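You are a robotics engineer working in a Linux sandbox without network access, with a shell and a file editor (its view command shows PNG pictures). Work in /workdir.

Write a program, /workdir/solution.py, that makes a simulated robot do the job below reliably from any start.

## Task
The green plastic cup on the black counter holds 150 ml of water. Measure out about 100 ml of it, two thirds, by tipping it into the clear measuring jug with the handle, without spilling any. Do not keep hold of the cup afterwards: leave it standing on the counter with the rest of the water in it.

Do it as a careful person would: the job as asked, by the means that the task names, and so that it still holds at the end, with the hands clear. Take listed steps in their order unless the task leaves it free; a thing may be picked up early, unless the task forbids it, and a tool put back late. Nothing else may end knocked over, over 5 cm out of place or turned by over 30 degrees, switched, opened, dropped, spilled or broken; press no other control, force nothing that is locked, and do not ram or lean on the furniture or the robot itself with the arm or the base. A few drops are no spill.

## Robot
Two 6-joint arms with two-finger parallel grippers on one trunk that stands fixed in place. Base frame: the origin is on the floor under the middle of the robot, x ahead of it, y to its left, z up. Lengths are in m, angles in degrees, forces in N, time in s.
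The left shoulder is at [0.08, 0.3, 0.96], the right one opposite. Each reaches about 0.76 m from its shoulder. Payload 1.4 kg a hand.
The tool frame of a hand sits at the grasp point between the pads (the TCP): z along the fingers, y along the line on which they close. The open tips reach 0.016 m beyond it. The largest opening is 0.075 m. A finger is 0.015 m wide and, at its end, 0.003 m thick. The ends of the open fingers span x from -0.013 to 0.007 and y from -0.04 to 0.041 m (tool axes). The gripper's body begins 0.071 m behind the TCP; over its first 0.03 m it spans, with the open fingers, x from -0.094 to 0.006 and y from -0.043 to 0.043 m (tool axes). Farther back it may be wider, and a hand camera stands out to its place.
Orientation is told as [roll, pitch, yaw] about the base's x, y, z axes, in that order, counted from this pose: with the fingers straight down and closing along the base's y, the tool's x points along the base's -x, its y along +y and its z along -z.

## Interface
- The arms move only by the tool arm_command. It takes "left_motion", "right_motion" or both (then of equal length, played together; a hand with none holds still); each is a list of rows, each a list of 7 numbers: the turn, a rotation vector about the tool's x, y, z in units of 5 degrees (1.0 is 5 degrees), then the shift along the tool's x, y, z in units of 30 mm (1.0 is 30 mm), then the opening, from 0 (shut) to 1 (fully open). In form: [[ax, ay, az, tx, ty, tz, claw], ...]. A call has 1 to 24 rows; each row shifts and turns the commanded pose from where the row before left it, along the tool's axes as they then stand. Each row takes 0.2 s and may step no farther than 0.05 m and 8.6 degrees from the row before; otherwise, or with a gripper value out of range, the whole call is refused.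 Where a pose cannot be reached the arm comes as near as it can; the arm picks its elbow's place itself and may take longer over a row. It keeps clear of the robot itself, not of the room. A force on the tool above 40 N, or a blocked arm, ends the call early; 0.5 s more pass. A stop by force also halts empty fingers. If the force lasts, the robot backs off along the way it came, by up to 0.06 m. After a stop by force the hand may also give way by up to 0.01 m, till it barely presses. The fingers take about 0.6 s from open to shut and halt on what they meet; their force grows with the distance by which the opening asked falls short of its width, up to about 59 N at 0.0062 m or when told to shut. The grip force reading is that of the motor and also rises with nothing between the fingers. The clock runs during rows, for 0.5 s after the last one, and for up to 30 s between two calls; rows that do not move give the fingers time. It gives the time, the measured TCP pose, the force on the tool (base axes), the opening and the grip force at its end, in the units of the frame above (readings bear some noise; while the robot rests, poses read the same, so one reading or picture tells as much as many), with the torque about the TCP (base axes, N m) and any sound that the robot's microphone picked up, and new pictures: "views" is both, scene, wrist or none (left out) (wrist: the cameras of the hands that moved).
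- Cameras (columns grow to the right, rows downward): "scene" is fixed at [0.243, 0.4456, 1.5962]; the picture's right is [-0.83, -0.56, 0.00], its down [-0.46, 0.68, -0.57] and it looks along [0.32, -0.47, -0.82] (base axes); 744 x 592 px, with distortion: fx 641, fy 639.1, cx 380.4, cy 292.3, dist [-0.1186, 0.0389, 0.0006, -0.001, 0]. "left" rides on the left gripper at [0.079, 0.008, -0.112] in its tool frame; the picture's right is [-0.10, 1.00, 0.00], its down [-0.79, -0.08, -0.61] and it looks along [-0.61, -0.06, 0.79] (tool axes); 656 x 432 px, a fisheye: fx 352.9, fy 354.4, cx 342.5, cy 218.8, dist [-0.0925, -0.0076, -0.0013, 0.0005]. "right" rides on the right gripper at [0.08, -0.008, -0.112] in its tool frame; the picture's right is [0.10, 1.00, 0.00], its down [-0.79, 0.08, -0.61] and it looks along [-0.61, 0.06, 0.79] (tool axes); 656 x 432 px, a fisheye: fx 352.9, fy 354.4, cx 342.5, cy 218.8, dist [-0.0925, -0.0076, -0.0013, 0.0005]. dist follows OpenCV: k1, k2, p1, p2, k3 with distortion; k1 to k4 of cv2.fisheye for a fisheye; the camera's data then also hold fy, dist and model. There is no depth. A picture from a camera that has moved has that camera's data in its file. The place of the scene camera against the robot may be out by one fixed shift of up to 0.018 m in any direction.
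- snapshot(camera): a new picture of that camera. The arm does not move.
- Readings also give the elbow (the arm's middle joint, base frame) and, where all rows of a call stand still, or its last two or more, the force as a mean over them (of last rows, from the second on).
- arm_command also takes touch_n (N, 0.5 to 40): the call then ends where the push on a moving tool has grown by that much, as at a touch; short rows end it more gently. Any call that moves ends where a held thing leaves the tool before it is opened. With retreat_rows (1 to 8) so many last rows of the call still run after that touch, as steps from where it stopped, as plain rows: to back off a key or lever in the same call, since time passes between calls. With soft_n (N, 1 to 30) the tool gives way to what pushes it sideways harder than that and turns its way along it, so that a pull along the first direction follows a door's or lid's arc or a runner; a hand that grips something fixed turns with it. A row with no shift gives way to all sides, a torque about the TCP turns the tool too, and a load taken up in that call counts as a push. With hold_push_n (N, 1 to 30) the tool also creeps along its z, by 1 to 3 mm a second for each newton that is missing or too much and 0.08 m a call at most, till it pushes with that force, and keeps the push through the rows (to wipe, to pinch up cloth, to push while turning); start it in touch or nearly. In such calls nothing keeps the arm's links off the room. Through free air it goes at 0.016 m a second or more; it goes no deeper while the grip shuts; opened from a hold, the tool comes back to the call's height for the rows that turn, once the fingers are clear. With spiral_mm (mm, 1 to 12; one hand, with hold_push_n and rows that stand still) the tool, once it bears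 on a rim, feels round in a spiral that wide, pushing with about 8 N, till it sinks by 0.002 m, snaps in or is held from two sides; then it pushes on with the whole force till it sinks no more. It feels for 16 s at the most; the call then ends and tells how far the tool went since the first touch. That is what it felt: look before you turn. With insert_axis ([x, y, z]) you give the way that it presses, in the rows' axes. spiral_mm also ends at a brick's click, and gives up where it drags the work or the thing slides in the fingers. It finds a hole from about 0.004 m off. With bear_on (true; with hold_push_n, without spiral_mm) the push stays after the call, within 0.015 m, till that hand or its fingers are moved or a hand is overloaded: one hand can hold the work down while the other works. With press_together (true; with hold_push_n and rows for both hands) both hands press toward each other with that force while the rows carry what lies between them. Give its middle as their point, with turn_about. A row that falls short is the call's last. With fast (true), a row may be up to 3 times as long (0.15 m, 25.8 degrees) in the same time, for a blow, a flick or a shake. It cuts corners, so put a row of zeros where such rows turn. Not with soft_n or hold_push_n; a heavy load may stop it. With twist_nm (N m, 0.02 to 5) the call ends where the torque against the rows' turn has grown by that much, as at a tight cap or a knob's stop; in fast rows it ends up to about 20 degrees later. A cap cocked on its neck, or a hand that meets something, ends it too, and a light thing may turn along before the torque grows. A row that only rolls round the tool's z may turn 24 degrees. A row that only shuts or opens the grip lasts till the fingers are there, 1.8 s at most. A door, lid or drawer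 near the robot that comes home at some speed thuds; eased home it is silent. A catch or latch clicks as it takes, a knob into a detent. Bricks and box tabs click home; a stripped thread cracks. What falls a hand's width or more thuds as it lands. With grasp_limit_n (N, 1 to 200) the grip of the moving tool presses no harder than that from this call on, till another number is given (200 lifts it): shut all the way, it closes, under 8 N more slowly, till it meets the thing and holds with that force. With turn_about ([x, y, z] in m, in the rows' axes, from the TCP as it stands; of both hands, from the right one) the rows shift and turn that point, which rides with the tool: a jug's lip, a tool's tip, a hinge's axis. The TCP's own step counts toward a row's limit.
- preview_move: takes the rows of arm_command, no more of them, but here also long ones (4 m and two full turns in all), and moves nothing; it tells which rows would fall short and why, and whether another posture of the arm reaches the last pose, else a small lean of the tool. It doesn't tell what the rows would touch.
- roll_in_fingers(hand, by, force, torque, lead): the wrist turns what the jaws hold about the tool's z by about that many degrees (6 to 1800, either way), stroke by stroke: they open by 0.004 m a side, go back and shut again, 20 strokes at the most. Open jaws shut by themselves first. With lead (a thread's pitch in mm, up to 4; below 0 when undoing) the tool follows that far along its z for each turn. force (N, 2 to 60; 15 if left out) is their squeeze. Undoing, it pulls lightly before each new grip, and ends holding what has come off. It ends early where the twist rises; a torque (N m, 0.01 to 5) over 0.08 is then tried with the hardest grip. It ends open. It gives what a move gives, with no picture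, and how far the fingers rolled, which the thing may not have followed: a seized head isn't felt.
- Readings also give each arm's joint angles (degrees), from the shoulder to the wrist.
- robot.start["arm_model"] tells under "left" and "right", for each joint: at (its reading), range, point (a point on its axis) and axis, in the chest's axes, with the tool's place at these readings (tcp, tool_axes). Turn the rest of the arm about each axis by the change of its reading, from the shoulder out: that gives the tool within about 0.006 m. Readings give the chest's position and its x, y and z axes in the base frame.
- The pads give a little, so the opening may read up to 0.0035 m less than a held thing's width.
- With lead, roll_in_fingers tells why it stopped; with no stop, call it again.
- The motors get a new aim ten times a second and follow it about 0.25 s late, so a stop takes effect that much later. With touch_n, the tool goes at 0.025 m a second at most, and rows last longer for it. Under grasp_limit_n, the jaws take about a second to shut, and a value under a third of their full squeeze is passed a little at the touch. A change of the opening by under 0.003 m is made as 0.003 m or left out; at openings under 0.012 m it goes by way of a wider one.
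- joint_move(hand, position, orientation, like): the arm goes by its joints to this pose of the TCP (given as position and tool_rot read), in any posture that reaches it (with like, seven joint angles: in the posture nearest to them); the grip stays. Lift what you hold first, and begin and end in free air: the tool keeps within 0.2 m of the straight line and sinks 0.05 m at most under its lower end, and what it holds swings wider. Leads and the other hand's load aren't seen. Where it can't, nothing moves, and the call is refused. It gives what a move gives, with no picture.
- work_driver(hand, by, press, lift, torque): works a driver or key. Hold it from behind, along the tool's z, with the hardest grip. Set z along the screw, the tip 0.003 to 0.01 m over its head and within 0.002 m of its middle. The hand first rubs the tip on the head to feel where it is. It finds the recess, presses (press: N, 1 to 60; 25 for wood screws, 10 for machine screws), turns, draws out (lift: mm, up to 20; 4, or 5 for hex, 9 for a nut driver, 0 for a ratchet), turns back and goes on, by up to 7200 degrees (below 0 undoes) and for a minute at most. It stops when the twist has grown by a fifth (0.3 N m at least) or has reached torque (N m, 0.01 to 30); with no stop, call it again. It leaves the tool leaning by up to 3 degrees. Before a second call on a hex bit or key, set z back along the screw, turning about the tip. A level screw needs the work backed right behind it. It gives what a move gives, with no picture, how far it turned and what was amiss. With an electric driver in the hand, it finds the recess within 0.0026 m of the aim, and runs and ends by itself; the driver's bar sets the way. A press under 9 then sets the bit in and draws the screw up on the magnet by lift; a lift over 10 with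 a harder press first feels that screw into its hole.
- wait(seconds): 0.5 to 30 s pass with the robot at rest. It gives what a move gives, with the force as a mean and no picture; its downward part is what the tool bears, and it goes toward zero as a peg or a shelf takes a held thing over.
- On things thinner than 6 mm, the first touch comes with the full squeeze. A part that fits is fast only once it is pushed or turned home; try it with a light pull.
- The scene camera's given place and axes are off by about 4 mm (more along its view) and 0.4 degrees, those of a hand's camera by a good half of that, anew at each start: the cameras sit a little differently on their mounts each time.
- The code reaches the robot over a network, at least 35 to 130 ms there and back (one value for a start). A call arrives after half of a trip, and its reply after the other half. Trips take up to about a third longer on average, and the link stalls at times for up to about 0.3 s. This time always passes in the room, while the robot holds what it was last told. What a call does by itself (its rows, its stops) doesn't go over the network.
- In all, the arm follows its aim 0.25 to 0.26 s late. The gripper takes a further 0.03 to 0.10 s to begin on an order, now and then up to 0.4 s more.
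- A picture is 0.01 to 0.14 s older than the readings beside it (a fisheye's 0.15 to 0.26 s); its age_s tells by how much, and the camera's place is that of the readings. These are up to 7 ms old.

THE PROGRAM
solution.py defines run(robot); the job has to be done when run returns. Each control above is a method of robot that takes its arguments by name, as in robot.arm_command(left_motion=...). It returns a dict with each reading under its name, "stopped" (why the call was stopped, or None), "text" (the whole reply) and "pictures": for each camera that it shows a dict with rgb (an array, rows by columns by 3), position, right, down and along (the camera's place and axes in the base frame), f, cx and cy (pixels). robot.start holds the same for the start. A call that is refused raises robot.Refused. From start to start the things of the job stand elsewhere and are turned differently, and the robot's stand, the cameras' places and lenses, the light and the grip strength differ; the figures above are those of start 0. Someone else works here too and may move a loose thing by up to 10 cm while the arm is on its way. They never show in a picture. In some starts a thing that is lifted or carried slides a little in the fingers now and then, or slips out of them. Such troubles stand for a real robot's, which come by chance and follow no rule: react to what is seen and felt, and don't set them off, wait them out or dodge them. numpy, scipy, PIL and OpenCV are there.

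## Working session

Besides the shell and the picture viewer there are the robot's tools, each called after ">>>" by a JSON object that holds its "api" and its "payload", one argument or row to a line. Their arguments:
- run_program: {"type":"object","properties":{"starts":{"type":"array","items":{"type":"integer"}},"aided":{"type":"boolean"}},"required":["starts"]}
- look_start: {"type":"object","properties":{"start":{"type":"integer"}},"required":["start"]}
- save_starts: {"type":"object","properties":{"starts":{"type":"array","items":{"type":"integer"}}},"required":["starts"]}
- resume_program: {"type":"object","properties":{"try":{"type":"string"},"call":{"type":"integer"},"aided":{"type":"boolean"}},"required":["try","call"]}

Start 0 reads:
time: 0.0
left_position: [0.394, 0.3016, 0.8895]
left_tool_rot: [0.4, 0.6, -0.2]
left_wrist_force: [-0.1, -0.6, -0.4]
left_wrist_torque: [0.01, 0.0, 0.0]
left_width: 0.075
left_grasp_force: 0.2
left_joint angles: [0.0, 26.4, 0.0, 92.8, 61.4, 90.4, -0.2]
left_elbow: [0.1979, 0.3, 1.1962]
right_position: [0.3972, -0.2997, 0.8845]
right_tool_rot: [-0.3, 0.0, 0.6]
right_wrist_force: [-0.8, 1.4, 1.0]
right_wrist_torque: [-0.02, 0.03, 0.04]
right_width: 0.075
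right_grasp_force: 0.0
right_joint angles: [0.3, 26.8, 0.0, 93.3, 59.9, 90.3, -0.3]
right_elbow: [0.1993, -0.299, 1.1961]
chest position: [-0.0, -0.0001, 0.96]
chest axes: [[1.0, 0.0, 0.0], [0.0, 1.0, 0.0], [0.0, 0.0, 1.0]]
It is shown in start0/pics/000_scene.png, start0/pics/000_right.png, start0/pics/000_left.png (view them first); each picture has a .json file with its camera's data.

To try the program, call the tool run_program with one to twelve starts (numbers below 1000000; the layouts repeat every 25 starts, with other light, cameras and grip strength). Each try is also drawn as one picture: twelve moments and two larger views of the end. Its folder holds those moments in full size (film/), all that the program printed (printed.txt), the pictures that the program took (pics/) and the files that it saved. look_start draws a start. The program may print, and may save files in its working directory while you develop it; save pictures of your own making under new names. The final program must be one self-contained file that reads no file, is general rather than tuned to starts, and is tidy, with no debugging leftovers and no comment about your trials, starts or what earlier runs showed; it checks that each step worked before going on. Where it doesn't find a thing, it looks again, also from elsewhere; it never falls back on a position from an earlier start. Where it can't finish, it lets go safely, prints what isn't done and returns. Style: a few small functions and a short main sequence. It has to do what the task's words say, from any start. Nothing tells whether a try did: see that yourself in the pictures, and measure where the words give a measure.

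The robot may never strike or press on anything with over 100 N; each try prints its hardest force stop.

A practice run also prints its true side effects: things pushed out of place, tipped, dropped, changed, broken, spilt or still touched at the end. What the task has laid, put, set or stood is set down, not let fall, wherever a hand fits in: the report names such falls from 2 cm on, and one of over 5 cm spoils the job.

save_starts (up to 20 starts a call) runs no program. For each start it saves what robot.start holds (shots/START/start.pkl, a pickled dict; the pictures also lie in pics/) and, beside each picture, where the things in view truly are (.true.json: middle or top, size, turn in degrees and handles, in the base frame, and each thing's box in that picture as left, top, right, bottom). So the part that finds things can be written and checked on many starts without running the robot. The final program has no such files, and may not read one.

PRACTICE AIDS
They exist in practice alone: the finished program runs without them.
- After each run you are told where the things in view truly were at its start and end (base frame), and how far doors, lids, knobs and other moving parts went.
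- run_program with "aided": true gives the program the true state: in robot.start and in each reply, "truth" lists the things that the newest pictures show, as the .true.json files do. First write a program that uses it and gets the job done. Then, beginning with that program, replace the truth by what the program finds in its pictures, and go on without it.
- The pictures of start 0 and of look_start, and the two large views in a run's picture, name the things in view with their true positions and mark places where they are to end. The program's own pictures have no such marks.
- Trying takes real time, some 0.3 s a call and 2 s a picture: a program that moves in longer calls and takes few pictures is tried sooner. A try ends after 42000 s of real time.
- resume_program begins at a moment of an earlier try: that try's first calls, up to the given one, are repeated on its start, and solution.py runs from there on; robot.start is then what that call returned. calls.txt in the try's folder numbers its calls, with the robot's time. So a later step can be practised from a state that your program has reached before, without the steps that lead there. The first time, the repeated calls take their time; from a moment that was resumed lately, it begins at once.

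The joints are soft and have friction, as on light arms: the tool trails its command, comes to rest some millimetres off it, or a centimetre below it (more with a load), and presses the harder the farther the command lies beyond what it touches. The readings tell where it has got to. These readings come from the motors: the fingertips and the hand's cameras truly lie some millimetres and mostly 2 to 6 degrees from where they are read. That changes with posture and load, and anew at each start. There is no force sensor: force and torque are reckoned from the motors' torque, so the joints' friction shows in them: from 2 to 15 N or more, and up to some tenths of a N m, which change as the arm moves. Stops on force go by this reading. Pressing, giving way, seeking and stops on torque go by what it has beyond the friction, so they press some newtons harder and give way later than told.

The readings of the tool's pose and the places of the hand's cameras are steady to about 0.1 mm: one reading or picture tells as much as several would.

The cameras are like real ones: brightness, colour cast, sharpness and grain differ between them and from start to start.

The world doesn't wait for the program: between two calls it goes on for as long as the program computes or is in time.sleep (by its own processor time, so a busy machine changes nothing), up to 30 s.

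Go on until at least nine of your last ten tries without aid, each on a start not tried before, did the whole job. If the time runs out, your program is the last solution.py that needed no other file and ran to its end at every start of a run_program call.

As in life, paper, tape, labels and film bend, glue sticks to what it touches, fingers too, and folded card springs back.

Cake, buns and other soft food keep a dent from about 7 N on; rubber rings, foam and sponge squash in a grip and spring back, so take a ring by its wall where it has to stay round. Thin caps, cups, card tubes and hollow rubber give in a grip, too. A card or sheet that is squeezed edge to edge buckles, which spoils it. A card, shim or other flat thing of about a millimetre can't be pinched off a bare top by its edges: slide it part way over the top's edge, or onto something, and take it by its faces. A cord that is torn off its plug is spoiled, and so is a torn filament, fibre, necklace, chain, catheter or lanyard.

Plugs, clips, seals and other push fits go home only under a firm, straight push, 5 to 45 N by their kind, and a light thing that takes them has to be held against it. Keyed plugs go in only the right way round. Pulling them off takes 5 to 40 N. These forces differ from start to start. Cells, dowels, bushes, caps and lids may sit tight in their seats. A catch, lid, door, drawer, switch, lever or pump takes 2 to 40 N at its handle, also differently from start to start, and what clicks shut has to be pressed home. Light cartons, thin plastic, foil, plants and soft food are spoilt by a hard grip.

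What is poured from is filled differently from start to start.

```bash
cd /workdir && ls -laR . | head -50 && cat start0/pics/*.json && nproc && python3 -V
```

```text
.:
total 16
drwxr-xr-x  4 agent agent 4096 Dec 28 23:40 .
drwxr-xr-x 22 root  root  4096 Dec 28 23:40 ..
drwxr-xr-x  2 agent agent 4096 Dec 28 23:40 pics
drwxr-xr-x  3 agent agent 4096 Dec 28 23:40 start0

./pics:
total 8
drwxr-xr-x 2 agent agent 4096 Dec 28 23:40 .
drwxr-xr-x 4 agent agent 4096 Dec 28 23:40 ..

./start0:
total 12
drwxr-xr-x 3 agent agent 4096 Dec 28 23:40 .
drwxr-xr-x 4 agent agent 4096 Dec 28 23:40 ..
drwxr-xr-x 2 agent agent 4096 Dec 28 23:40 pics

./start0/pics:
total 1364
drwxr-xr-x 2 agent agent   4096 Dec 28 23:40 .
drwxr-xr-x 3 agent agent   4096 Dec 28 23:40 ..
-rw-r--r-- 1 agent agent    276 Jan  1  1970 000_left.json
-rw-r--r-- 1 agent agent 394483 Jan  1  1970 000_left.png
-rw-r--r-- 1 agent agent    276 Jan  1  1970 000_right.json
-rw-r--r-- 1 agent agent 344200 Jan  1  1970 000_right.png
-rw-r--r-- 1 agent agent    275 Jan  1  1970 000_scene.json
-rw-r--r-- 1 agent agent 627565 Jan  1  1970 000_scene.png
{"position": [0.3158, 0.3096, 1.0023], "right": [0.102, 0.9948, 0.0057], "down": [0.7933, -0.0848, 0.6028], "along": [0.6002, -0.0569, -0.7978], "f": 352.9, "cx": 342.5, "cy": 218.8, "fy": 354.4, "dist": [-0.0925, -0.0076, -0.0013, 0.0005], "model": "fisheye", "age_s": 0.217}{"position": [0.3173, -0.3075, 0.9957], "right": [-0.107, 0.9942, -0.0059], "down": [0.7859, 0.0882, 0.6121], "along": [0.609, 0.0608, -0.7908], "f": 352.9, "cx": 342.5, "cy": 218.8, "fy": 354.4, "dist": [-0.0925, -0.0076, -0.0013, 0.0005], "model": "fisheye", "age_s": 0.178}{"position": [0.243, 0.4456, 1.5962], "right": [-0.8294, -0.5586, 0.0], "down": [-0.459, 0.6815, -0.5699], "along": [0.3184, -0.4727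, -0.8217], "f": 641.0, "cx": 380.4, "cy": 292.3, "fy": 639.1, "dist": [-0.1186, 0.0389, 0.0006, -0.001, 0], "model": "radial", "age_s": 0.085}2
Python 3.13.15
```

View /workdir/start0/pics/000_scene.png

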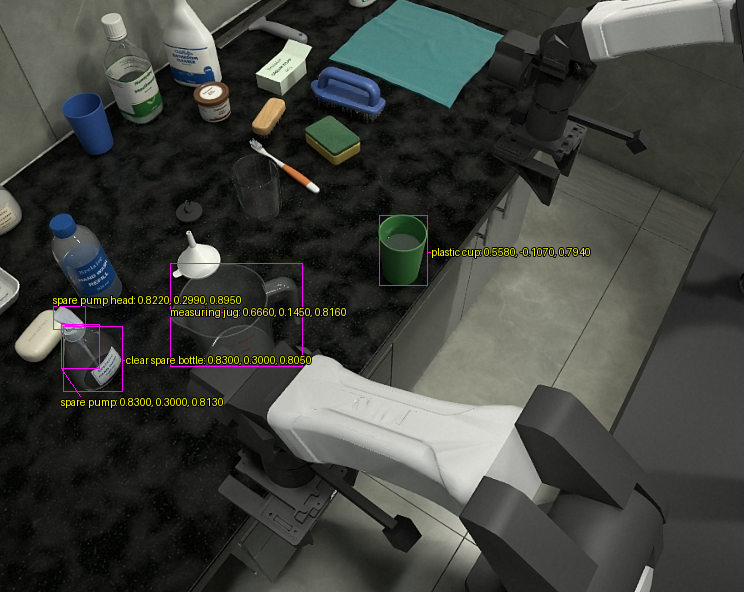

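View /workdir/start0/pics/000_right.png

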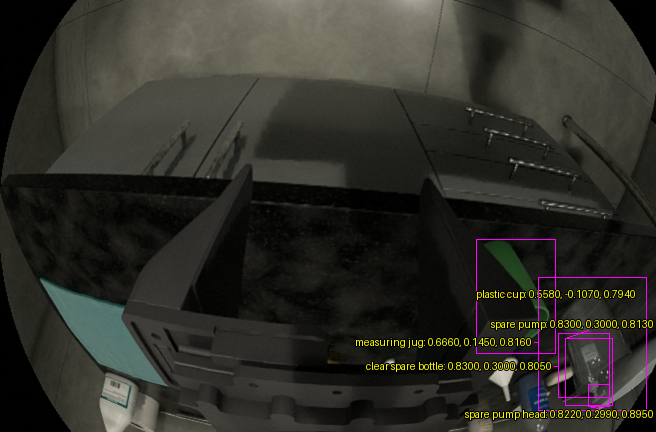

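View /workdir/start0/pics/000_left.png

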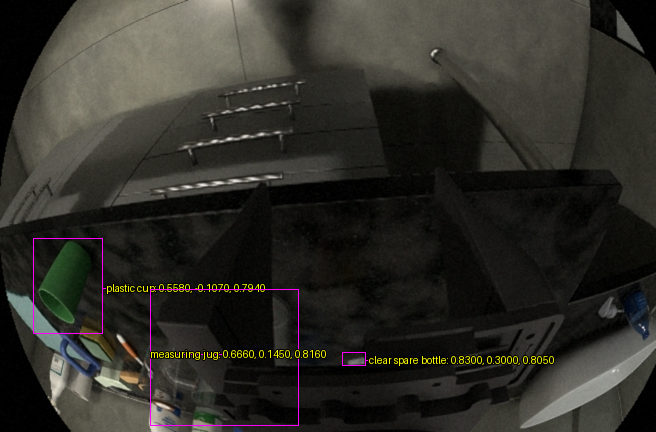

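>>> {"api": "save_starts", "payload": {
  "starts": [0,1,2,3,4,5,6,7,8,9,10,11,12,13,14,15,16,17,18,19]
}}

```text
shots/0: start.pkl, pics/000_scene.true.json, pics/000_right.true.json, pics/000_left.true.json
shots/1: start.pkl, pics/000_scene.true.json, pics/000_right.true.json, pics/000_left.true.json
shots/2: start.pkl, pics/000_scene.true.json, pics/000_right.true.json, pics/000_left.true.json
shots/3: start.pkl, pics/000_scene.true.json, pics/000_right.true.json, pics/000_left.true.json
shots/4: start.pkl, pics/000_scene.true.json, pics/000_right.true.json, pics/000_left.true.json
shots/5: start.pkl, pics/000_scene.true.json, pics/000_right.true.json, pics/000_left.true.json
shots/6: start.pkl, pics/000_scene.true.json, pics/000_right.true.json, pics/000_left.true.json
shots/7: start.pkl, pics/000_scene.true.json, pics/000_right.true.json, pics/000_left.true.json
shots/8: start.pkl, pics/000_scene.true.json, pics/000_right.true.json, pics/000_left.true.json
shots/9: start.pkl, pics/000_scene.true.json, pics/000_right.true.json, pics/000_left.true.json
shots/10: start.pkl, pics/000_scene.true.json, pics/000_right.true.json, pics/000_left.true.json
shots/11: start.pkl, pics/000_scene.true.json, pics/000_right.true.json, pics/000_left.true.json
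shots/12: start.pkl, pics/000_scene.true.json, pics/000_right.true.json, pics/000_left.true.json
shots/13: start.pkl, pics/000_scene.true.json, pics/000_right.true.json, pics/000_left.true.json
shots/14: start.pkl, pics/000_scene.true.json, pics/000_right.true.json, pics/000_left.true.json
shots/15: start.pkl, pics/000_scene.true.json, pics/000_right.true.json, pics/000_left.true.json
shots/16: start.pkl, pics/000_scene.true.json, pics/000_right.true.json, pics/000_left.true.json
shots/17: start.pkl, pics/000_scene.true.json, pics/000_right.true.json, pics/000_left.true.json
shots/18: start.pkl, pics/000_scene.true.json, pics/000_right.true.json, pics/000_left.true.json
shots/19: start.pkl, pics/000_scene.true.json, pics/000_right.true.json, pics/000_left.true.json
```

```bash
cd /workdir && ls -R shots/0 && cat shots/0/pics/*.true.json && python3 -c "
import pickle,numpy as np
s=pickle.load(open('shots/0/start.pkl','rb'))
def show(d,ind=0):
    for k,v in d.items():
        if isinstance(v,dict): print(' '*ind+k+':'); show(v,ind+2)
        elif isinstance(v,np.ndarray): print(' '*ind+k, v.shape if v.size>12 else v)
        else: print(' '*ind+k, repr(v))
show(s)
"; pip list 2>/dev/null
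```

```text
shots/0:
pics
start.pkl

shots/0/pics:
000_left.json
000_left.png
000_left.true.json
000_right.json
000_right.png
000_right.true.json
000_scene.json
000_scene.png
000_scene.true.json
{"time_s": 0.0, "things": [{"name": "plastic cup", "centre": [0.558, -0.107, 0.794], "size": [0.074, 0.072, 0.1], "yaw": 71.0, "tilt": 0, "foot_top_z": [0.744, 0.844], "box": [33, 238, 102, 333]}, {"name": "measuring jug", "centre": [0.666, 0.145, 0.816], "size": [0.173, 0.12, 0.145], "yaw": -122.0, "tilt": 0, "foot_top_z": [0.744, 0.889], "handles": [[0.624, 0.076, 0.824]], "box": [150, 289, 298, 425]}, {"name": "spare pump head", "centre": [0.822, 0.299, 0.895], "handles": [[0.83, 0.3, 0.901]], "moves": "slides", "axis": [0.0, 0.0, -1.0], "now": -0.0, "shut_open": [0.0, 0.011]}, {"name": "spare pump", "centre": [0.83, 0.3, 0.813], "size": [0.029, 0.029, 0.124], "yaw": -82.0, "tilt": 0, "foot_top_z": [0.751, 0.874]}, {"name": "clear spare bottle", "centre": [0.83, 0.3, 0.805], "size": [0.082, 0.058, 0.122], "yaw": -82.0, "tilt": 0, "foot_top_z": [0.744, 0.866], "box": [342, 352, 365, 365]}]}{"time_s": 0.0, "things": [{"name": "plastic cup", "centre": [0.558, -0.107, 0.794], "size": [0.074, 0.072, 0.1], "yaw": 71.0, "tilt": 0, "foot_top_z": [0.744, 0.844], "box": [476, 239, 555, 353]}, {"name": "measuring jug", "centre": [0.666, 0.145, 0.816], "size": [0.173, 0.12, 0.145], "yaw": -122.0, "tilt": 0, "foot_top_z": [0.744, 0.889], "handles": [[0.624, 0.076, 0.824]], "box": [538, 277, 646, 410]}, {"name": "spare pump head", "centre": [0.822, 0.299, 0.895], "handles": [[0.83, 0.3, 0.901]], "moves": "slides", "axis": [0.0, 0.0, -1.0], "now": -0.0, "shut_open": [0.0, 0.011], "box": [588, 384, 609, 406]}, {"name": "spare pump", "centre": [0.83, 0.3, 0.813], "size": [0.029, 0.029, 0.124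], "yaw": -82.0, "tilt": 0, "foot_top_z": [0.751, 0.874], "box": [565, 338, 612, 405]}, {"name": "clear spare bottle", "centre": [0.83, 0.3, 0.805], "size": [0.082, 0.058, 0.122], "yaw": -82.0, "tilt": 0, "foot_top_z": [0.744, 0.866], "box": [558, 333, 609, 397]}]}{"time_s": 0.0, "things": [{"name": "plastic cup", "centre": [0.558, -0.107, 0.794], "size": [0.074, 0.072, 0.1], "yaw": 71.0, "tilt": 0, "foot_top_z": [0.744, 0.844], "box": [379, 215, 427, 285]}, {"name": "measuring jug", "centre": [0.666, 0.145, 0.816], "size": [0.173, 0.12, 0.145], "yaw": -122.0, "tilt": 0, "foot_top_z": [0.744, 0.889], "handles": [[0.624, 0.076, 0.824]], "box": [170, 263, 302, 366]}, {"name": "spare pump head", "centre": [0.822, 0.299, 0.895], "handles": [[0.83, 0.3, 0.901]], "moves": "slides", "axis": [0.0, 0.0, -1.0], "now": -0.0, "shut_open": [0.0, 0.011], "box": [53, 306, 85, 329]}, {"name": "spare pump", "centre": [0.83, 0.3, 0.813], "size": [0.029, 0.029, 0.124], "yaw": -82.0, "tilt": 0, "foot_top_z": [0.751, 0.874], "box": [61, 324, 99, 368]}, {"name": "clear spare bottle", "centre": [0.83, 0.3, 0.805], "size": [0.082, 0.058, 0.122], "yaw": -82.0, "tilt": 0, "foot_top_z": [0.744, 0.866], "box": [63, 326, 122, 391]}]}stopped None
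text 'time: 0.0\nleft_position: [0.394, 0.3016, 0.8895]\nleft_tool_rot: [0.4, 0.6, -0.2]\nleft_wrist_force: [-0.1, -0.6, -0.4]\nleft_wrist_torque: [0.01, 0.0, 0.0]\nleft_width: 0.075\nleft_grasp_force: 0.2\nleft_joint angles: [0.0, 26.4, 0.0, 92.8, 61.4, 90.4, -0.2]\nleft_elbow: [0.1979, 0.3, 1.1962]\nright_position: [0.3972, -0.2997, 0.8845]\nright_tool_rot: [-0.3, 0.0, 0.6]\nright_wrist_force: [-0.8, 1.4, 1.0]\nright_wrist_torque: [-0.02, 0.03, 0.04]\nright_width: 0.075\nright_grasp_force: 0.0\nright_joint angles: [0.3, 26.8, 0.0, 93.3, 59.9, 90.3, -0.3]\nright_elbow: [0.1993, -0.299, 1.1961]\nchest position: [-0.0, -0.0001, 0.96]\nchest axes: [[1.0, 0.0, 0.0], [0.0, 1.0, 0.0], [0.0, 0.0, 1.0]]'
time 0.0
left_position [0.394, 0.3016, 0.8895]
left_tool_rot [0.4, 0.6, -0.2]
left_wrist_force [-0.1, -0.6, -0.4]
left_wrist_torque [0.01, 0.0, 0.0]
left_width 0.075
left_grasp_force 0.2
left_joint angles [0.0, 26.4, 0.0, 92.8, 61.4, 90.4, -0.2]
left_elbow [0.1979, 0.3, 1.1962]
right_position [0.3972, -0.2997, 0.8845]
right_tool_rot [-0.3, 0.0, 0.6]
right_wrist_force [-0.8, 1.4, 1.0]
right_wrist_torque [-0.02, 0.03, 0.04]
right_width 0.075
right_grasp_force 0.0
right_joint angles [0.3, 26.8, 0.0, 93.3, 59.9, 90.3, -0.3]
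right_elbow [0.1993, -0.299, 1.1961]
chest position [-0.0, -0.0001, 0.96]
chest axes [[1.0, 0.0, 0.0], [0.0, 1.0, 0.0], [0.0, 0.0, 1.0]]
pictures:
  scene:
    position [0.243  0.4456 1.5962]
    right [-0.8294 -0.5586  0.    ]
    down [-0.459   0.6815 -0.5699]
    along [ 0.3184 -0.4727 -0.8217]
    f 641.0
    cx 380.4
    cy 292.3
    fy 639.1
    dist [-0.1186  0.0389  0.0006 -0.001   0.    ]
    model 'radial'
    age_s 0.085
    rgb (592, 744, 3)
  right:
    position [ 0.3173 -0.3075  0.9957]
    right [-0.107   0.9942 -0.0059]
    down [0.7859 0.0882 0.6121]
    along [ 0.609   0.0608 -0.7908]
    f 352.9
    cx 342.5
    cy 218.8
    fy 354.4
    dist [-0.0925 -0.0076 -0.0013  0.0005]
    model 'fisheye'
    age_s 0.178
    rgb (432, 656, 3)
  left:
    position [0.3158 0.3096 1.0023]
    right [0.102  0.9948 0.0057]
    down [ 0.7933 -0.0848  0.6028]
    along [ 0.6002 -0.0569 -0.7978]
    f 352.9
    cx 342.5
    cy 218.8
    fy 354.4
    dist [-0.0925 -0.0076 -0.0013  0.0005]
    model 'fisheye'
    age_s 0.217
    rgb (432, 656, 3)
arm_model:
  left:
    at [-0.01, 26.44, 0.0, 92.76, 61.43, 90.42, -0.24]
    range [[-148.0, 173.0], [-88.0, 118.0], [0.0, 0.0], [2.0, 175.0], [-88.0, 88.0], [2.0, 178.0], [-118.0, 118.0]]
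    point [[0.06, 0.3, -0.0409], [0.08, 0.3, 0.0], [0.08, 0.3, 0.0], [0.1975, 0.3, 0.2364], [0.4407, 0.3, 0.1693], [0.4794, 0.3001, 0.0948], [0.4395, 0.3003, 0.06]]
    axis [[0.0, 0.0, -1.0], [-0.0001, 1.0, 0.0], [0.0, 0.0, 0.0], [-0.0001, 1.0, 0.0], [-0.0001, 1.0, 0.0], [0.9999, 0.0001, -0.011], [0.011, -0.0073, 0.9999]]
    slides [False, False, False, False, False, False, False]
    tcp [0.394, 0.3015, -0.0705]
    tool_axes [[-0.9999, 0.0041, 0.011], [0.0042, 1.0, 0.0073], [-0.011, 0.0073, -0.9999]]
  right:
    at [0.26, 26.79, 0.0, 93.27, 59.91, 90.31, -0.31]
    range [[-148.0, 173.0], [-88.0, 118.0], [0.0, 0.0], [2.0, 175.0], [-88.0, 88.0], [2.0, 178.0], [-118.0, 118.0]]
    point [[0.06, -0.3, -0.0409], [0.08, -0.2999, 0.0], [0.08, -0.2999, 0.0], [0.199, -0.2993, 0.2357], [0.4411, -0.2983, 0.1648], [0.4806, -0.2981, 0.0909], [0.4411, -0.2985, 0.0555]]
    axis [[0.0, 0.0, 1.0], [-0.0045, 1.0, 0.0], [0.0, 0.0, 0.0], [-0.0045, 1.0, 0.0], [-0.0045, 1.0, 0.0], [-1.0, -0.0045, -0.0004], [0.0005, -0.0054, -1.0]]
    slides [False, False, False, False, False, False, False]
    tcp [0.3972, -0.2996, -0.0755]
    tool_axes [[-1.0, -0.0099, -0.0004], [-0.0099, 0.9999, -0.0054], [0.0005, -0.0054, -1.0]]
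```

>>> {"api": "save_starts", "payload": {
  "starts": [20,21,22,23,24,25,26,27,28,29,30,31,32,33,34,35,36,37,38,39]
}}

```text
shots/20: start.pkl, pics/000_scene.true.json, pics/000_right.true.json, pics/000_left.true.json
shots/21: start.pkl, pics/000_scene.true.json, pics/000_right.true.json, pics/000_left.true.json
shots/22: start.pkl, pics/000_scene.true.json, pics/000_right.true.json, pics/000_left.true.json
shots/23: start.pkl, pics/000_scene.true.json, pics/000_right.true.json, pics/000_left.true.json
shots/24: start.pkl, pics/000_scene.true.json, pics/000_right.true.json, pics/000_left.true.json
shots/25: start.pkl, pics/000_scene.true.json, pics/000_right.true.json, pics/000_left.true.json
shots/26: start.pkl, pics/000_scene.true.json, pics/000_right.true.json, pics/000_left.true.json
shots/27: start.pkl, pics/000_scene.true.json, pics/000_right.true.json, pics/000_left.true.json
shots/28: start.pkl, pics/000_scene.true.json, pics/000_right.true.json, pics/000_left.true.json
shots/29: start.pkl, pics/000_scene.true.json, pics/000_right.true.json, pics/000_left.true.json
shots/30: start.pkl, pics/000_scene.true.json, pics/000_right.true.json, pics/000_left.true.json
shots/31: start.pkl, pics/000_scene.true.json, pics/000_right.true.json, pics/000_left.true.json
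shots/32: start.pkl, pics/000_scene.true.json, pics/000_right.true.json, pics/000_left.true.json
shots/33: start.pkl, pics/000_scene.true.json, pics/000_right.true.json, pics/000_left.true.json
shots/34: start.pkl, pics/000_scene.true.json, pics/000_right.true.json, pics/000_left.true.json
shots/35: start.pkl, pics/000_scene.true.json, pics/000_right.true.json, pics/000_left.true.json
shots/36: start.pkl, pics/000_scene.true.json, pics/000_right.true.json, pics/000_left.true.json
shots/37: start.pkl, pics/000_scene.true.json, pics/000_right.true.json, pics/000_left.true.json
shots/38: start.pkl, pics/000_scene.true.json, pics/000_right.true.json, pics/000_left.true.json
shots/39: start.pkl, pics/000_scene.true.json, pics/000_right.true.json, pics/000_left.true.json
```

```bash
cd /workdir && python3 -c "
import pickle,numpy as np,json,glob
for i in range(40):
    s=pickle.load(open(f'shots/{i}/start.pkl','rb'))
    t={}
    for c in ['scene','left','right']:
        for th in json.load(open(f'shots/{i}/pics/000_{c}.true.json'))['things']:
            t.setdefault(th['name'],th)
    c=t.get('plastic cup');j=t.get('measuring jug')
    sc=s['pictures']['scene']
    print(i,'cup',c['centre'],c['size'],c['foot_top_z'],'jug',j['centre'],j['size'],j['yaw'],j.get('handles'),'cam',sc['position'],sc['along'],sc['rgb'].shape,s['left_position'],s['chest position'],[k for k in t if k not in('plastic cup','measuring jug')])
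"; python3 -c "
import scipy,cv2,PIL,numpy;print(scipy.__version__,cv2.__version__,PIL.__version__,numpy.__version__)
import matplotlib"; python3 -c "import torch"; python3 -c "import sklearn"; python3 -c "import mujoco"; which gcc g++; free -g
```

```text
0 cup [0.558, -0.107, 0.794] [0.074, 0.072, 0.1] [0.744, 0.844] jug [0.666, 0.145, 0.816] [0.173, 0.12, 0.145] -122.0 [[0.624, 0.076, 0.824]] cam [0.243  0.4456 1.5962] [ 0.3184 -0.4727 -0.8217] (592, 744, 3) [0.394, 0.3016, 0.8895] [-0.0, -0.0001, 0.96] ['spare pump head', 'spare pump', 'clear spare bottle']
1 cup [0.683, -0.119, 0.794] [0.074, 0.072, 0.1] [0.744, 0.844] jug [0.57, 0.197, 0.816] [0.173, 0.12, 0.145] 95.0 [[0.562, 0.277, 0.824]] cam [ 0.2    -0.4486  1.5765] [ 0.3561  0.5621 -0.7465] (592, 744, 3) [0.3977, 0.3034, 0.8849] [-0.0, 0.0, 0.9598] ['spare pump head', 'spare pump', 'clear spare bottle']
2 cup [0.61, -0.227, 0.794] [0.074, 0.072, 0.1] [0.744, 0.844] jug [0.599, -0.01, 0.816] [0.173, 0.12, 0.145] 71.0 [[0.626, 0.066, 0.824]] cam [ 0.8814 -0.5852  1.385 ] [-0.5421  0.6279 -0.5584] (592, 744, 3) [0.3987, 0.2982, 0.8857] [0.0001, 0.0002, 0.9599] ['spare pump head', 'spare pump', 'clear spare bottle', 'sponge', 'top vanity unit drawer', 'toothbrush', 'scrubbing brush']
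3 cup [0.516, -0.165, 0.794] [0.074, 0.072, 0.1] [0.744, 0.844] jug [0.629, 0.211, 0.816] [0.173, 0.12, 0.145] -16.0 [[0.706, 0.189, 0.824]] cam [ 0.9252 -0.4377  1.4918] [-0.5572  0.5568 -0.6161] (592, 744, 3) [0.3974, 0.3017, 0.885] [0.0001, -0.0001, 0.96] ['spare pump head', 'spare pump', 'clear spare bottle', 'sponge', 'top vanity unit drawer', 'scrubbing brush']
4 cup [0.625, -0.272, 0.794] [0.074, 0.072, 0.1] [0.744, 0.844] jug [0.577, 0.116, 0.816] [0.173, 0.12, 0.145] 173.0 [[0.498, 0.125, 0.824]] cam [ 0.2191 -0.4819  1.6145] [ 0.3544  0.5421 -0.7619] (592, 744, 3) [0.3995, 0.3001, 0.8845] [-0.0002, 0.0001, 0.9599] ['spare pump head', 'spare pump', 'clear spare bottle', 'sponge', 'top vanity unit drawer', 'scrubbing brush']
5 cup [0.624, -0.249, 0.794] [0.074, 0.072, 0.1] [0.744, 0.844] jug [0.541, 0.07, 0.816] [0.173, 0.12, 0.145] 77.0 [[0.56, 0.148, 0.824]] cam [0.7587 0.598  1.5073] [-0.3429 -0.7162 -0.6078] (592, 744, 3) [0.3975, 0.301, 0.8857] [-0.0001, -0.0, 0.9601] ['spare pump head', 'spare pump', 'clear spare bottle', 'sponge', 'top vanity unit drawer', 'scrubbing brush']
6 cup [0.639, -0.203, 0.794] [0.074, 0.072, 0.1] [0.744, 0.844] jug [0.633, 0.015, 0.816] [0.173, 0.12, 0.145] 74.0 [[0.655, 0.092, 0.824]] cam [0.157  0.672  1.8552] [ 0.2646 -0.5635 -0.7826] (592, 744, 3) [0.398, 0.3026, 0.8857] [0.0, -0.0001, 0.9601] ['spare pump head', 'spare pump', 'clear spare bottle', 'sponge', 'top vanity unit drawer', 'scrubbing brush']
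7 cup [0.602, -0.214, 0.794] [0.074, 0.072, 0.1] [0.744, 0.844] jug [0.616, 0.066, 0.816] [0.173, 0.12, 0.145] 84.0 [[0.625, 0.146, 0.824]] cam [0.2237 0.4684 1.5672] [ 0.299  -0.5557 -0.7757] (592, 744, 3) [0.3983, 0.3004, 0.8852] [-0.0002, 0.0002, 0.9602] ['spare pump head', 'spare pump', 'clear spare bottle', 'sponge', 'scrubbing brush', 'funnel', 'toothbrush', 'tumbler', 'blue refill cap']
8 cup [0.577, -0.142, 0.794] [0.074, 0.072, 0.1] [0.744, 0.844] jug [0.559, 0.146, 0.816] [0.173, 0.12, 0.145] -150.0 [[0.49, 0.105, 0.824]] cam [ 0.6156 -0.4589  1.6276] [-0.1945  0.5794 -0.7915] (592, 744, 3) [0.3984, 0.2985, 0.8853] [0.0002, 0.0, 0.96] ['spare pump head', 'spare pump', 'clear spare bottle', 'top vanity unit drawer', 'sponge', 'scrubbing brush', 'funnel']
9 cup [0.573, -0.135, 0.794] [0.074, 0.072, 0.1] [0.744, 0.844] jug [0.523, 0.175, 0.816] [0.173, 0.12, 0.145] 96.0 [[0.515, 0.254, 0.824]] cam [ 0.6608 -0.5022  1.5468] [-0.2932  0.6396 -0.7106] (592, 744, 3) [0.3966, 0.2975, 0.8847] [-0.0001, -0.0001, 0.96] ['spare pump head', 'spare pump', 'clear spare bottle', 'sponge', 'scrubbing brush', 'funnel', 'toothbrush', 'tumbler', 'blue refill cap']
10 cup [0.513, -0.142, 0.794] [0.074, 0.072, 0.1] [0.744, 0.844] jug [0.539, 0.16, 0.816] [0.173, 0.12, 0.145] 8.0 [[0.619, 0.171, 0.824]] cam [ 0.5739 -0.513   1.5677] [-0.2037  0.6603 -0.7228] (592, 744, 3) [0.3974, 0.2971, 0.8858] [-0.0001, 0.0001, 0.9599] ['spare pump head', 'spare pump', 'clear spare bottle', 'sponge', 'top vanity unit drawer', 'toothbrush', 'scrubbing brush']
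11 cup [0.603, -0.226, 0.794] [0.074, 0.072, 0.1] [0.744, 0.844] jug [0.572, 0.058, 0.816] [0.173, 0.12, 0.145] 19.0 [[0.648, 0.084, 0.824]] cam [1.1124 0.7642 1.601 ] [-0.5459 -0.6547 -0.5228] (592, 744, 3) [0.3983, 0.3009, 0.8862] [-0.0002, 0.0, 0.96] ['spare pump head', 'spare pump', 'clear spare bottle', 'top vanity unit drawer', 'sponge', 'scrubbing brush', 'funnel']
12 cup [0.557, -0.145, 0.794] [0.074, 0.072, 0.1] [0.744, 0.844] jug [0.671, 0.27, 0.816] [0.173, 0.12, 0.145] 130.0 [[0.619, 0.332, 0.824]] cam [ 0.758  -0.4825  1.6098] [-0.3005  0.6052 -0.7372] (592, 744, 3) [0.3946, 0.2986, 0.8897] [-0.0001, -0.0, 0.96] ['spare pump head', 'spare pump']
13 cup [0.582, -0.137, 0.794] [0.074, 0.072, 0.1] [0.744, 0.844] jug [0.573, 0.177, 0.816] [0.173, 0.12, 0.145] 152.0 [[0.502, 0.214, 0.824]] cam [ 0.8239 -0.4474  1.5616] [-0.4246  0.5576 -0.7133] (592, 744, 3) [0.3984, 0.3001, 0.8864] [0.0002, 0.0002, 0.96] ['spare pump head', 'spare pump', 'clear spare bottle', 'top vanity unit drawer', 'sponge', 'scrubbing brush', 'funnel']
14 cup [0.505, -0.175, 0.794] [0.074, 0.072, 0.1] [0.744, 0.844] jug [0.613, 0.175, 0.816] [0.173, 0.12, 0.145] 80.0 [[0.627, 0.254, 0.824]] cam [0.8441 0.5468 1.4077] [-0.5155 -0.6255 -0.5857] (592, 744, 3) [0.3973, 0.3014, 0.8851] [0.0001, -0.0002, 0.96] ['spare pump head', 'spare pump', 'clear spare bottle', 'sponge', 'top vanity unit drawer', 'toothbrush', 'scrubbing brush']
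15 cup [0.585, -0.167, 0.794] [0.074, 0.072, 0.1] [0.744, 0.844] jug [0.612, 0.043, 0.816] [0.173, 0.12, 0.145] 108.0 [[0.588, 0.119, 0.824]] cam [0.1686 0.6697 1.859 ] [ 0.2481 -0.5555 -0.7936] (592, 744, 3) [0.3973, 0.3012, 0.8855] [0.0002, 0.0001, 0.9599] ['spare pump head', 'spare pump', 'clear spare bottle', 'sponge', 'top vanity unit drawer', 'scrubbing brush']
16 cup [0.548, -0.197, 0.794] [0.074, 0.072, 0.1] [0.744, 0.844] jug [0.488, 0.148, 0.816] [0.173, 0.12, 0.145] 3.0 [[0.568, 0.151, 0.824]] cam [0.8928 0.3323 1.53  ] [-0.6025 -0.4186 -0.6796] (592, 744, 3) [0.3978, 0.3017, 0.8853] [0.0001, 0.0001, 0.9597] ['spare pump head', 'spare pump', 'clear spare bottle', 'sponge', 'scrubbing brush', 'funnel', 'toothbrush', 'blue refill cap', 'soap refill bottle']
17 cup [0.509, -0.094, 0.794] [0.074, 0.072, 0.1] [0.744, 0.844] jug [0.634, 0.146, 0.816] [0.173, 0.12, 0.145] 99.0 [[0.622, 0.226, 0.824]] cam [ 0.9068 -0.5325  1.3822] [-0.5452  0.6896 -0.4766] (592, 744, 3) [0.3969, 0.3027, 0.885] [0.0001, 0.0001, 0.9601] ['spare pump head', 'spare pump', 'clear spare bottle', 'top vanity unit drawer', 'sponge', 'scrubbing brush', 'funnel']
18 cup [0.645, -0.171, 0.794] [0.074, 0.072, 0.1] [0.744, 0.844] jug [0.623, -0.007, 0.816] [0.173, 0.12, 0.145] 74.0 [[0.646, 0.07, 0.824]] cam [1.0845 0.3962 1.4225] [-0.7375 -0.4686 -0.4862] (592, 744, 3) [0.3948, 0.2995, 0.8903] [-0.0001, -0.0, 0.96] ['spare pump head', 'spare pump', 'clear spare bottle', 'sponge', 'toothbrush', 'top vanity unit drawer', 'scrubbing brush']
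19 cup [0.559, -0.142, 0.794] [0.074, 0.072, 0.1] [0.744, 0.844] jug [0.521, 0.204, 0.816] [0.173, 0.12, 0.145] -30.0 [[0.59, 0.164, 0.824]] cam [0.5949 0.5172 1.5568] [-0.2591 -0.5838 -0.7694] (592, 744, 3) [0.3966, 0.3009, 0.885] [-0.0, -0.0, 0.96] ['spare pump head', 'spare pump', 'clear spare bottle', 'sponge', 'scrubbing brush', 'funnel', 'toothbrush', 'blue refill cap', 'soap refill bottle']
20 cup [0.615, -0.064, 0.794] [0.074, 0.072, 0.1] [0.744, 0.844] jug [0.574, 0.171, 0.816] [0.173, 0.12, 0.145] 71.0 [[0.6, 0.247, 0.824]] cam [0.7947 0.5946 1.4073] [-0.4124 -0.7131 -0.567 ] (592, 744, 3) [0.3986, 0.3005, 0.8852] [0.0002, -0.0001, 0.96] ['spare pump head', 'spare pump', 'clear spare bottle', 'sponge', 'top vanity unit drawer', 'scrubbing brush']
21 cup [0.58, -0.117, 0.794] [0.074, 0.072, 0.1] [0.744, 0.844] jug [0.649, 0.091, 0.816] [0.173, 0.12, 0.145] -147.0 [[0.581, 0.047, 0.824]] cam [0.2343 0.4473 1.5916] [ 0.3188 -0.5014 -0.8043] (592, 744, 3) [0.398, 0.3002, 0.8868] [0.0001, -0.0, 0.96] ['spare pump head', 'spare pump', 'clear spare bottle']
22 cup [0.66, -0.071, 0.794] [0.074, 0.072, 0.1] [0.744, 0.844] jug [0.544, 0.225, 0.816] [0.173, 0.12, 0.145] -133.0 [[0.49, 0.166, 0.824]] cam [ 0.1959 -0.6025  1.9253] [ 0.2733  0.601  -0.7511] (592, 744, 3) [0.3975, 0.2976, 0.8951] [0.0002, -0.0, 0.96] ['spare pump head', 'spare pump', 'clear spare bottle', 'sponge', 'top vanity unit drawer', 'scrubbing brush']
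23 cup [0.573, -0.014, 0.794] [0.074, 0.072, 0.1] [0.744, 0.844] jug [0.646, 0.282, 0.816] [0.173, 0.12, 0.145] 72.0 [[0.671, 0.359, 0.824]] cam [ 0.227  -0.414   1.6268] [ 0.2988  0.5542 -0.7769] (592, 744, 3) [0.3973, 0.2975, 0.8867] [0.0002, 0.0, 0.9602] ['spare pump head', 'spare pump', 'clear spare bottle', 'top vanity unit drawer', 'sponge', 'scrubbing brush', 'funnel']
24 cup [0.563, -0.189, 0.794] [0.074, 0.072, 0.1] [0.744, 0.844] jug [0.485, 0.001, 0.816] [0.173, 0.12, 0.145] -49.0 [[0.537, -0.06, 0.824]] cam [ 0.9043 -0.0555  1.6307] [-0.6245 -0.0329 -0.7803] (592, 744, 3) [0.3977, 0.2989, 0.8851] [0.0002, 0.0001, 0.9601] ['spare pump head', 'spare pump', 'clear spare bottle', 'sponge', 'scrubbing brush', 'funnel', 'toothbrush', 'tumbler', 'blue refill cap']
25 cup [0.558, -0.107, 0.794] [0.074, 0.072, 0.1] [0.744, 0.844] jug [0.666, 0.145, 0.816] [0.173, 0.12, 0.145] -122.0 [[0.624, 0.076, 0.824]] cam [0.6808 0.6798 1.3854] [-0.1593 -0.8323 -0.5309] (592, 744, 3) [0.3938, 0.3004, 0.892] [0.0002, 0.0002, 0.9601] ['spare pump head', 'spare pump', 'clear spare bottle']
26 cup [0.683, -0.119, 0.794] [0.074, 0.072, 0.1] [0.744, 0.844] jug [0.57, 0.197, 0.816] [0.173, 0.12, 0.145] 95.0 [[0.562, 0.277, 0.824]] cam [ 0.9837 -0.5094  1.4055] [-0.6237  0.5649 -0.5402] (592, 744, 3) [0.3976, 0.2989, 0.8848] [-0.0001, 0.0001, 0.96] ['spare pump head', 'spare pump', 'clear spare bottle']
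27 cup [0.61, -0.227, 0.794] [0.074, 0.072, 0.1] [0.744, 0.844] jug [0.599, -0.01, 0.816] [0.173, 0.12, 0.145] 71.0 [[0.626, 0.066, 0.824]] cam [1.0882 0.174  1.518 ] [-0.7074 -0.3427 -0.6182] (592, 744, 3) [0.3988, 0.2985, 0.8857] [-0.0001, 0.0002, 0.9599] ['spare pump head', 'spare pump', 'clear spare bottle', 'sponge', 'top vanity unit drawer', 'toothbrush', 'scrubbing brush']
28 cup [0.516, -0.165, 0.794] [0.074, 0.072, 0.1] [0.744, 0.844] jug [0.629, 0.211, 0.816] [0.173, 0.12, 0.145] -16.0 [[0.706, 0.189, 0.824]] cam [0.5772 0.576  1.5291] [-0.1021 -0.6515 -0.7518] (592, 744, 3) [0.3977, 0.3009, 0.8861] [-0.0001, -0.0001, 0.9601] ['spare pump head', 'spare pump', 'clear spare bottle', 'sponge', 'top vanity unit drawer', 'scrubbing brush']
29 cup [0.625, -0.272, 0.794] [0.074, 0.072, 0.1] [0.744, 0.844] jug [0.577, 0.116, 0.816] [0.173, 0.12, 0.145] 173.0 [[0.498, 0.125, 0.824]] cam [ 0.2155 -0.5384  1.5627] [ 0.3657  0.6078 -0.7049] (592, 744, 3) [0.3999, 0.2976, 0.8851] [-0.0001, 0.0001, 0.96] ['spare pump head', 'spare pump', 'clear spare bottle', 'sponge', 'top vanity unit drawer', 'scrubbing brush']
30 cup [0.624, -0.249, 0.794] [0.074, 0.072, 0.1] [0.744, 0.844] jug [0.541, 0.07, 0.816] [0.173, 0.12, 0.145] 77.0 [[0.56, 0.148, 0.824]] cam [0.9619 0.4691 1.4898] [-0.5587 -0.6034 -0.569 ] (592, 744, 3) [0.3977, 0.303, 0.8859] [-0.0, -0.0001, 0.9601] ['spare pump head', 'spare pump', 'clear spare bottle', 'sponge', 'top vanity unit drawer', 'scrubbing brush']
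31 cup [0.639, -0.203, 0.794] [0.074, 0.072, 0.1] [0.744, 0.844] jug [0.633, 0.015, 0.816] [0.173, 0.12, 0.145] 74.0 [[0.655, 0.092, 0.824]] cam [ 1.015  -0.755   1.7335] [-0.4622  0.5806 -0.6703] (592, 744, 3) [0.3987, 0.3004, 0.8858] [-0.0, 0.0002, 0.9601] ['spare pump head', 'spare pump', 'clear spare bottle', 'sponge', 'top vanity unit drawer', 'scrubbing brush']
32 cup [0.602, -0.214, 0.794] [0.074, 0.072, 0.1] [0.744, 0.844] jug [0.616, 0.066, 0.816] [0.173, 0.12, 0.145] 84.0 [[0.625, 0.146, 0.824]] cam [0.9661 0.3185 1.5723] [-0.5527 -0.4421 -0.7065] (592, 744, 3) [0.3982, 0.2997, 0.885] [-0.0002, -0.0, 0.96] ['spare pump head', 'spare pump', 'clear spare bottle', 'sponge', 'scrubbing brush', 'funnel', 'toothbrush', 'blue refill cap', 'tumbler']
33 cup [0.577, -0.142, 0.794] [0.074, 0.072, 0.1] [0.744, 0.844] jug [0.559, 0.146, 0.816] [0.173, 0.12, 0.145] -150.0 [[0.49, 0.105, 0.824]] cam [ 0.7916 -0.5744  1.4414] [-0.331   0.7533 -0.5684] (592, 744, 3) [0.3987, 0.303, 0.8851] [0.0, -0.0, 0.9598] ['spare pump head', 'spare pump', 'clear spare bottle', 'top vanity unit drawer', 'sponge', 'scrubbing brush', 'funnel']
34 cup [0.573, -0.135, 0.794] [0.074, 0.072, 0.1] [0.744, 0.844] jug [0.523, 0.175, 0.816] [0.173, 0.12, 0.145] 96.0 [[0.515, 0.254, 0.824]] cam [0.6992 0.5929 1.4218] [-0.3612 -0.7092 -0.6054] (592, 744, 3) [0.3964, 0.3, 0.8844] [0.0001, -0.0001, 0.9599] ['spare pump head', 'spare pump', 'clear spare bottle', 'sponge', 'scrubbing brush', 'funnel', 'toothbrush', 'tumbler', 'blue refill cap']
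35 cup [0.513, -0.142, 0.794] [0.074, 0.072, 0.1] [0.744, 0.844] jug [0.539, 0.16, 0.816] [0.173, 0.12, 0.145] 8.0 [[0.619, 0.171, 0.824]] cam [0.9233 0.4737 1.3859] [-0.6397 -0.5697 -0.516 ] (592, 744, 3) [0.3976, 0.303, 0.8854] [-0.0001, -0.0, 0.9601] ['spare pump head', 'spare pump', 'clear spare bottle', 'sponge', 'top vanity unit drawer', 'toothbrush', 'scrubbing brush']
36 cup [0.603, -0.226, 0.794] [0.074, 0.072, 0.1] [0.744, 0.844] jug [0.572, 0.058, 0.816] [0.173, 0.12, 0.145] 19.0 [[0.648, 0.084, 0.824]] cam [0.2802 0.4307 1.6489] [ 0.2028 -0.4895 -0.8481] (592, 744, 3) [0.3977, 0.3, 0.886] [-0.0, -0.0, 0.9601] ['spare pump head', 'spare pump', 'clear spare bottle', 'top vanity unit drawer', 'sponge', 'scrubbing brush', 'funnel']
37 cup [0.557, -0.145, 0.794] [0.074, 0.072, 0.1] [0.744, 0.844] jug [0.671, 0.27, 0.816] [0.173, 0.12, 0.145] 130.0 [[0.619, 0.332, 0.824]] cam [0.9495 0.5894 1.4648] [-0.5192 -0.576  -0.6314] (592, 744, 3) [0.3943, 0.2998, 0.8946] [-0.0, -0.0001, 0.9599] ['spare pump head', 'spare pump']
38 cup [0.582, -0.137, 0.794] [0.074, 0.072, 0.1] [0.744, 0.844] jug [0.573, 0.177, 0.816] [0.173, 0.12, 0.145] 152.0 [[0.502, 0.214, 0.824]] cam [0.7498 0.5608 1.4919] [-0.3574 -0.6387 -0.6814] (592, 744, 3) [0.3978, 0.2992, 0.8857] [0.0, 0.0002, 0.96] ['spare pump head', 'spare pump', 'clear spare bottle', 'top vanity unit drawer', 'sponge', 'scrubbing brush', 'funnel']
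39 cup [0.505, -0.175, 0.794] [0.074, 0.072, 0.1] [0.744, 0.844] jug [0.613, 0.175, 0.816] [0.173, 0.12, 0.145] 80.0 [[0.627, 0.254, 0.824]] cam [0.224  0.613  1.9214] [ 0.1904 -0.4881 -0.8518] (592, 744, 3) [0.3973, 0.3031, 0.8852] [0.0, 0.0, 0.9599] ['spare pump head', 'spare pump', 'clear spare bottle', 'sponge', 'top vanity unit drawer', 'toothbrush', 'scrubbing brush']
1.16.1 4.12.0 12.3.0 2.3.5
               total        used        free      shared  buff/cache   available
Mem:               3           0           3           0           0           3
Swap:              0           0           0Traceback (most recent call last):
  File "<string>", line 3, in <module>
    import matplotlib
ModuleNotFoundError: No module named 'matplotlib'
Traceback (most recent call last):
  File "<string>", line 1, in <module>
    import torch
ModuleNotFoundError: No module named 'torch'
Traceback (most recent call last):
  File "<string>", line 1, in <module>
    import sklearn
ModuleNotFoundError: No module named 'sklearn'
which: no gcc in (/usr/local/sbin:/usr/local/bin:/usr/sbin:/usr/bin:/sbin:/bin)
which: no g++ in (/usr/local/sbin:/usr/local/bin:/usr/sbin:/usr/bin:/sbin:/bin)
```

```bash
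cd /workdir && mkdir -p v && cat > mont.py <<'E'
import pickle,numpy as np,cv2,sys
def mont(ims,cols):
    h=max(i.shape[0] for i in ims); w=max(i.shape[1] for i in ims)
    rows=(len(ims)+cols-1)//cols
    out=np.zeros((rows*h,cols*w,3),np.uint8)
    for k,i in enumerate(ims):
        out[k//cols*h:k//cols*h+i.shape[0],k%cols*w:k%cols*w+i.shape[1]]=i
    return out
def save(n,im): cv2.imwrite(n,im[...,::-1])
E
python3 -c "
from mont import *
for b in range(0,12,6):
    ims=[]
    for i in range(b+1,b+7):
        im=pickle.load(open(f'shots/{i}/start.pkl','rb'))['pictures']['scene']['rgb'].copy()
        cv2.putText(im,str(i),(10,30),0,1,(255,255,0),2)
        ims.append(im)
    save(f'v/m{b}.png',mont(ims,3))
"
```

```text
(no output)
```

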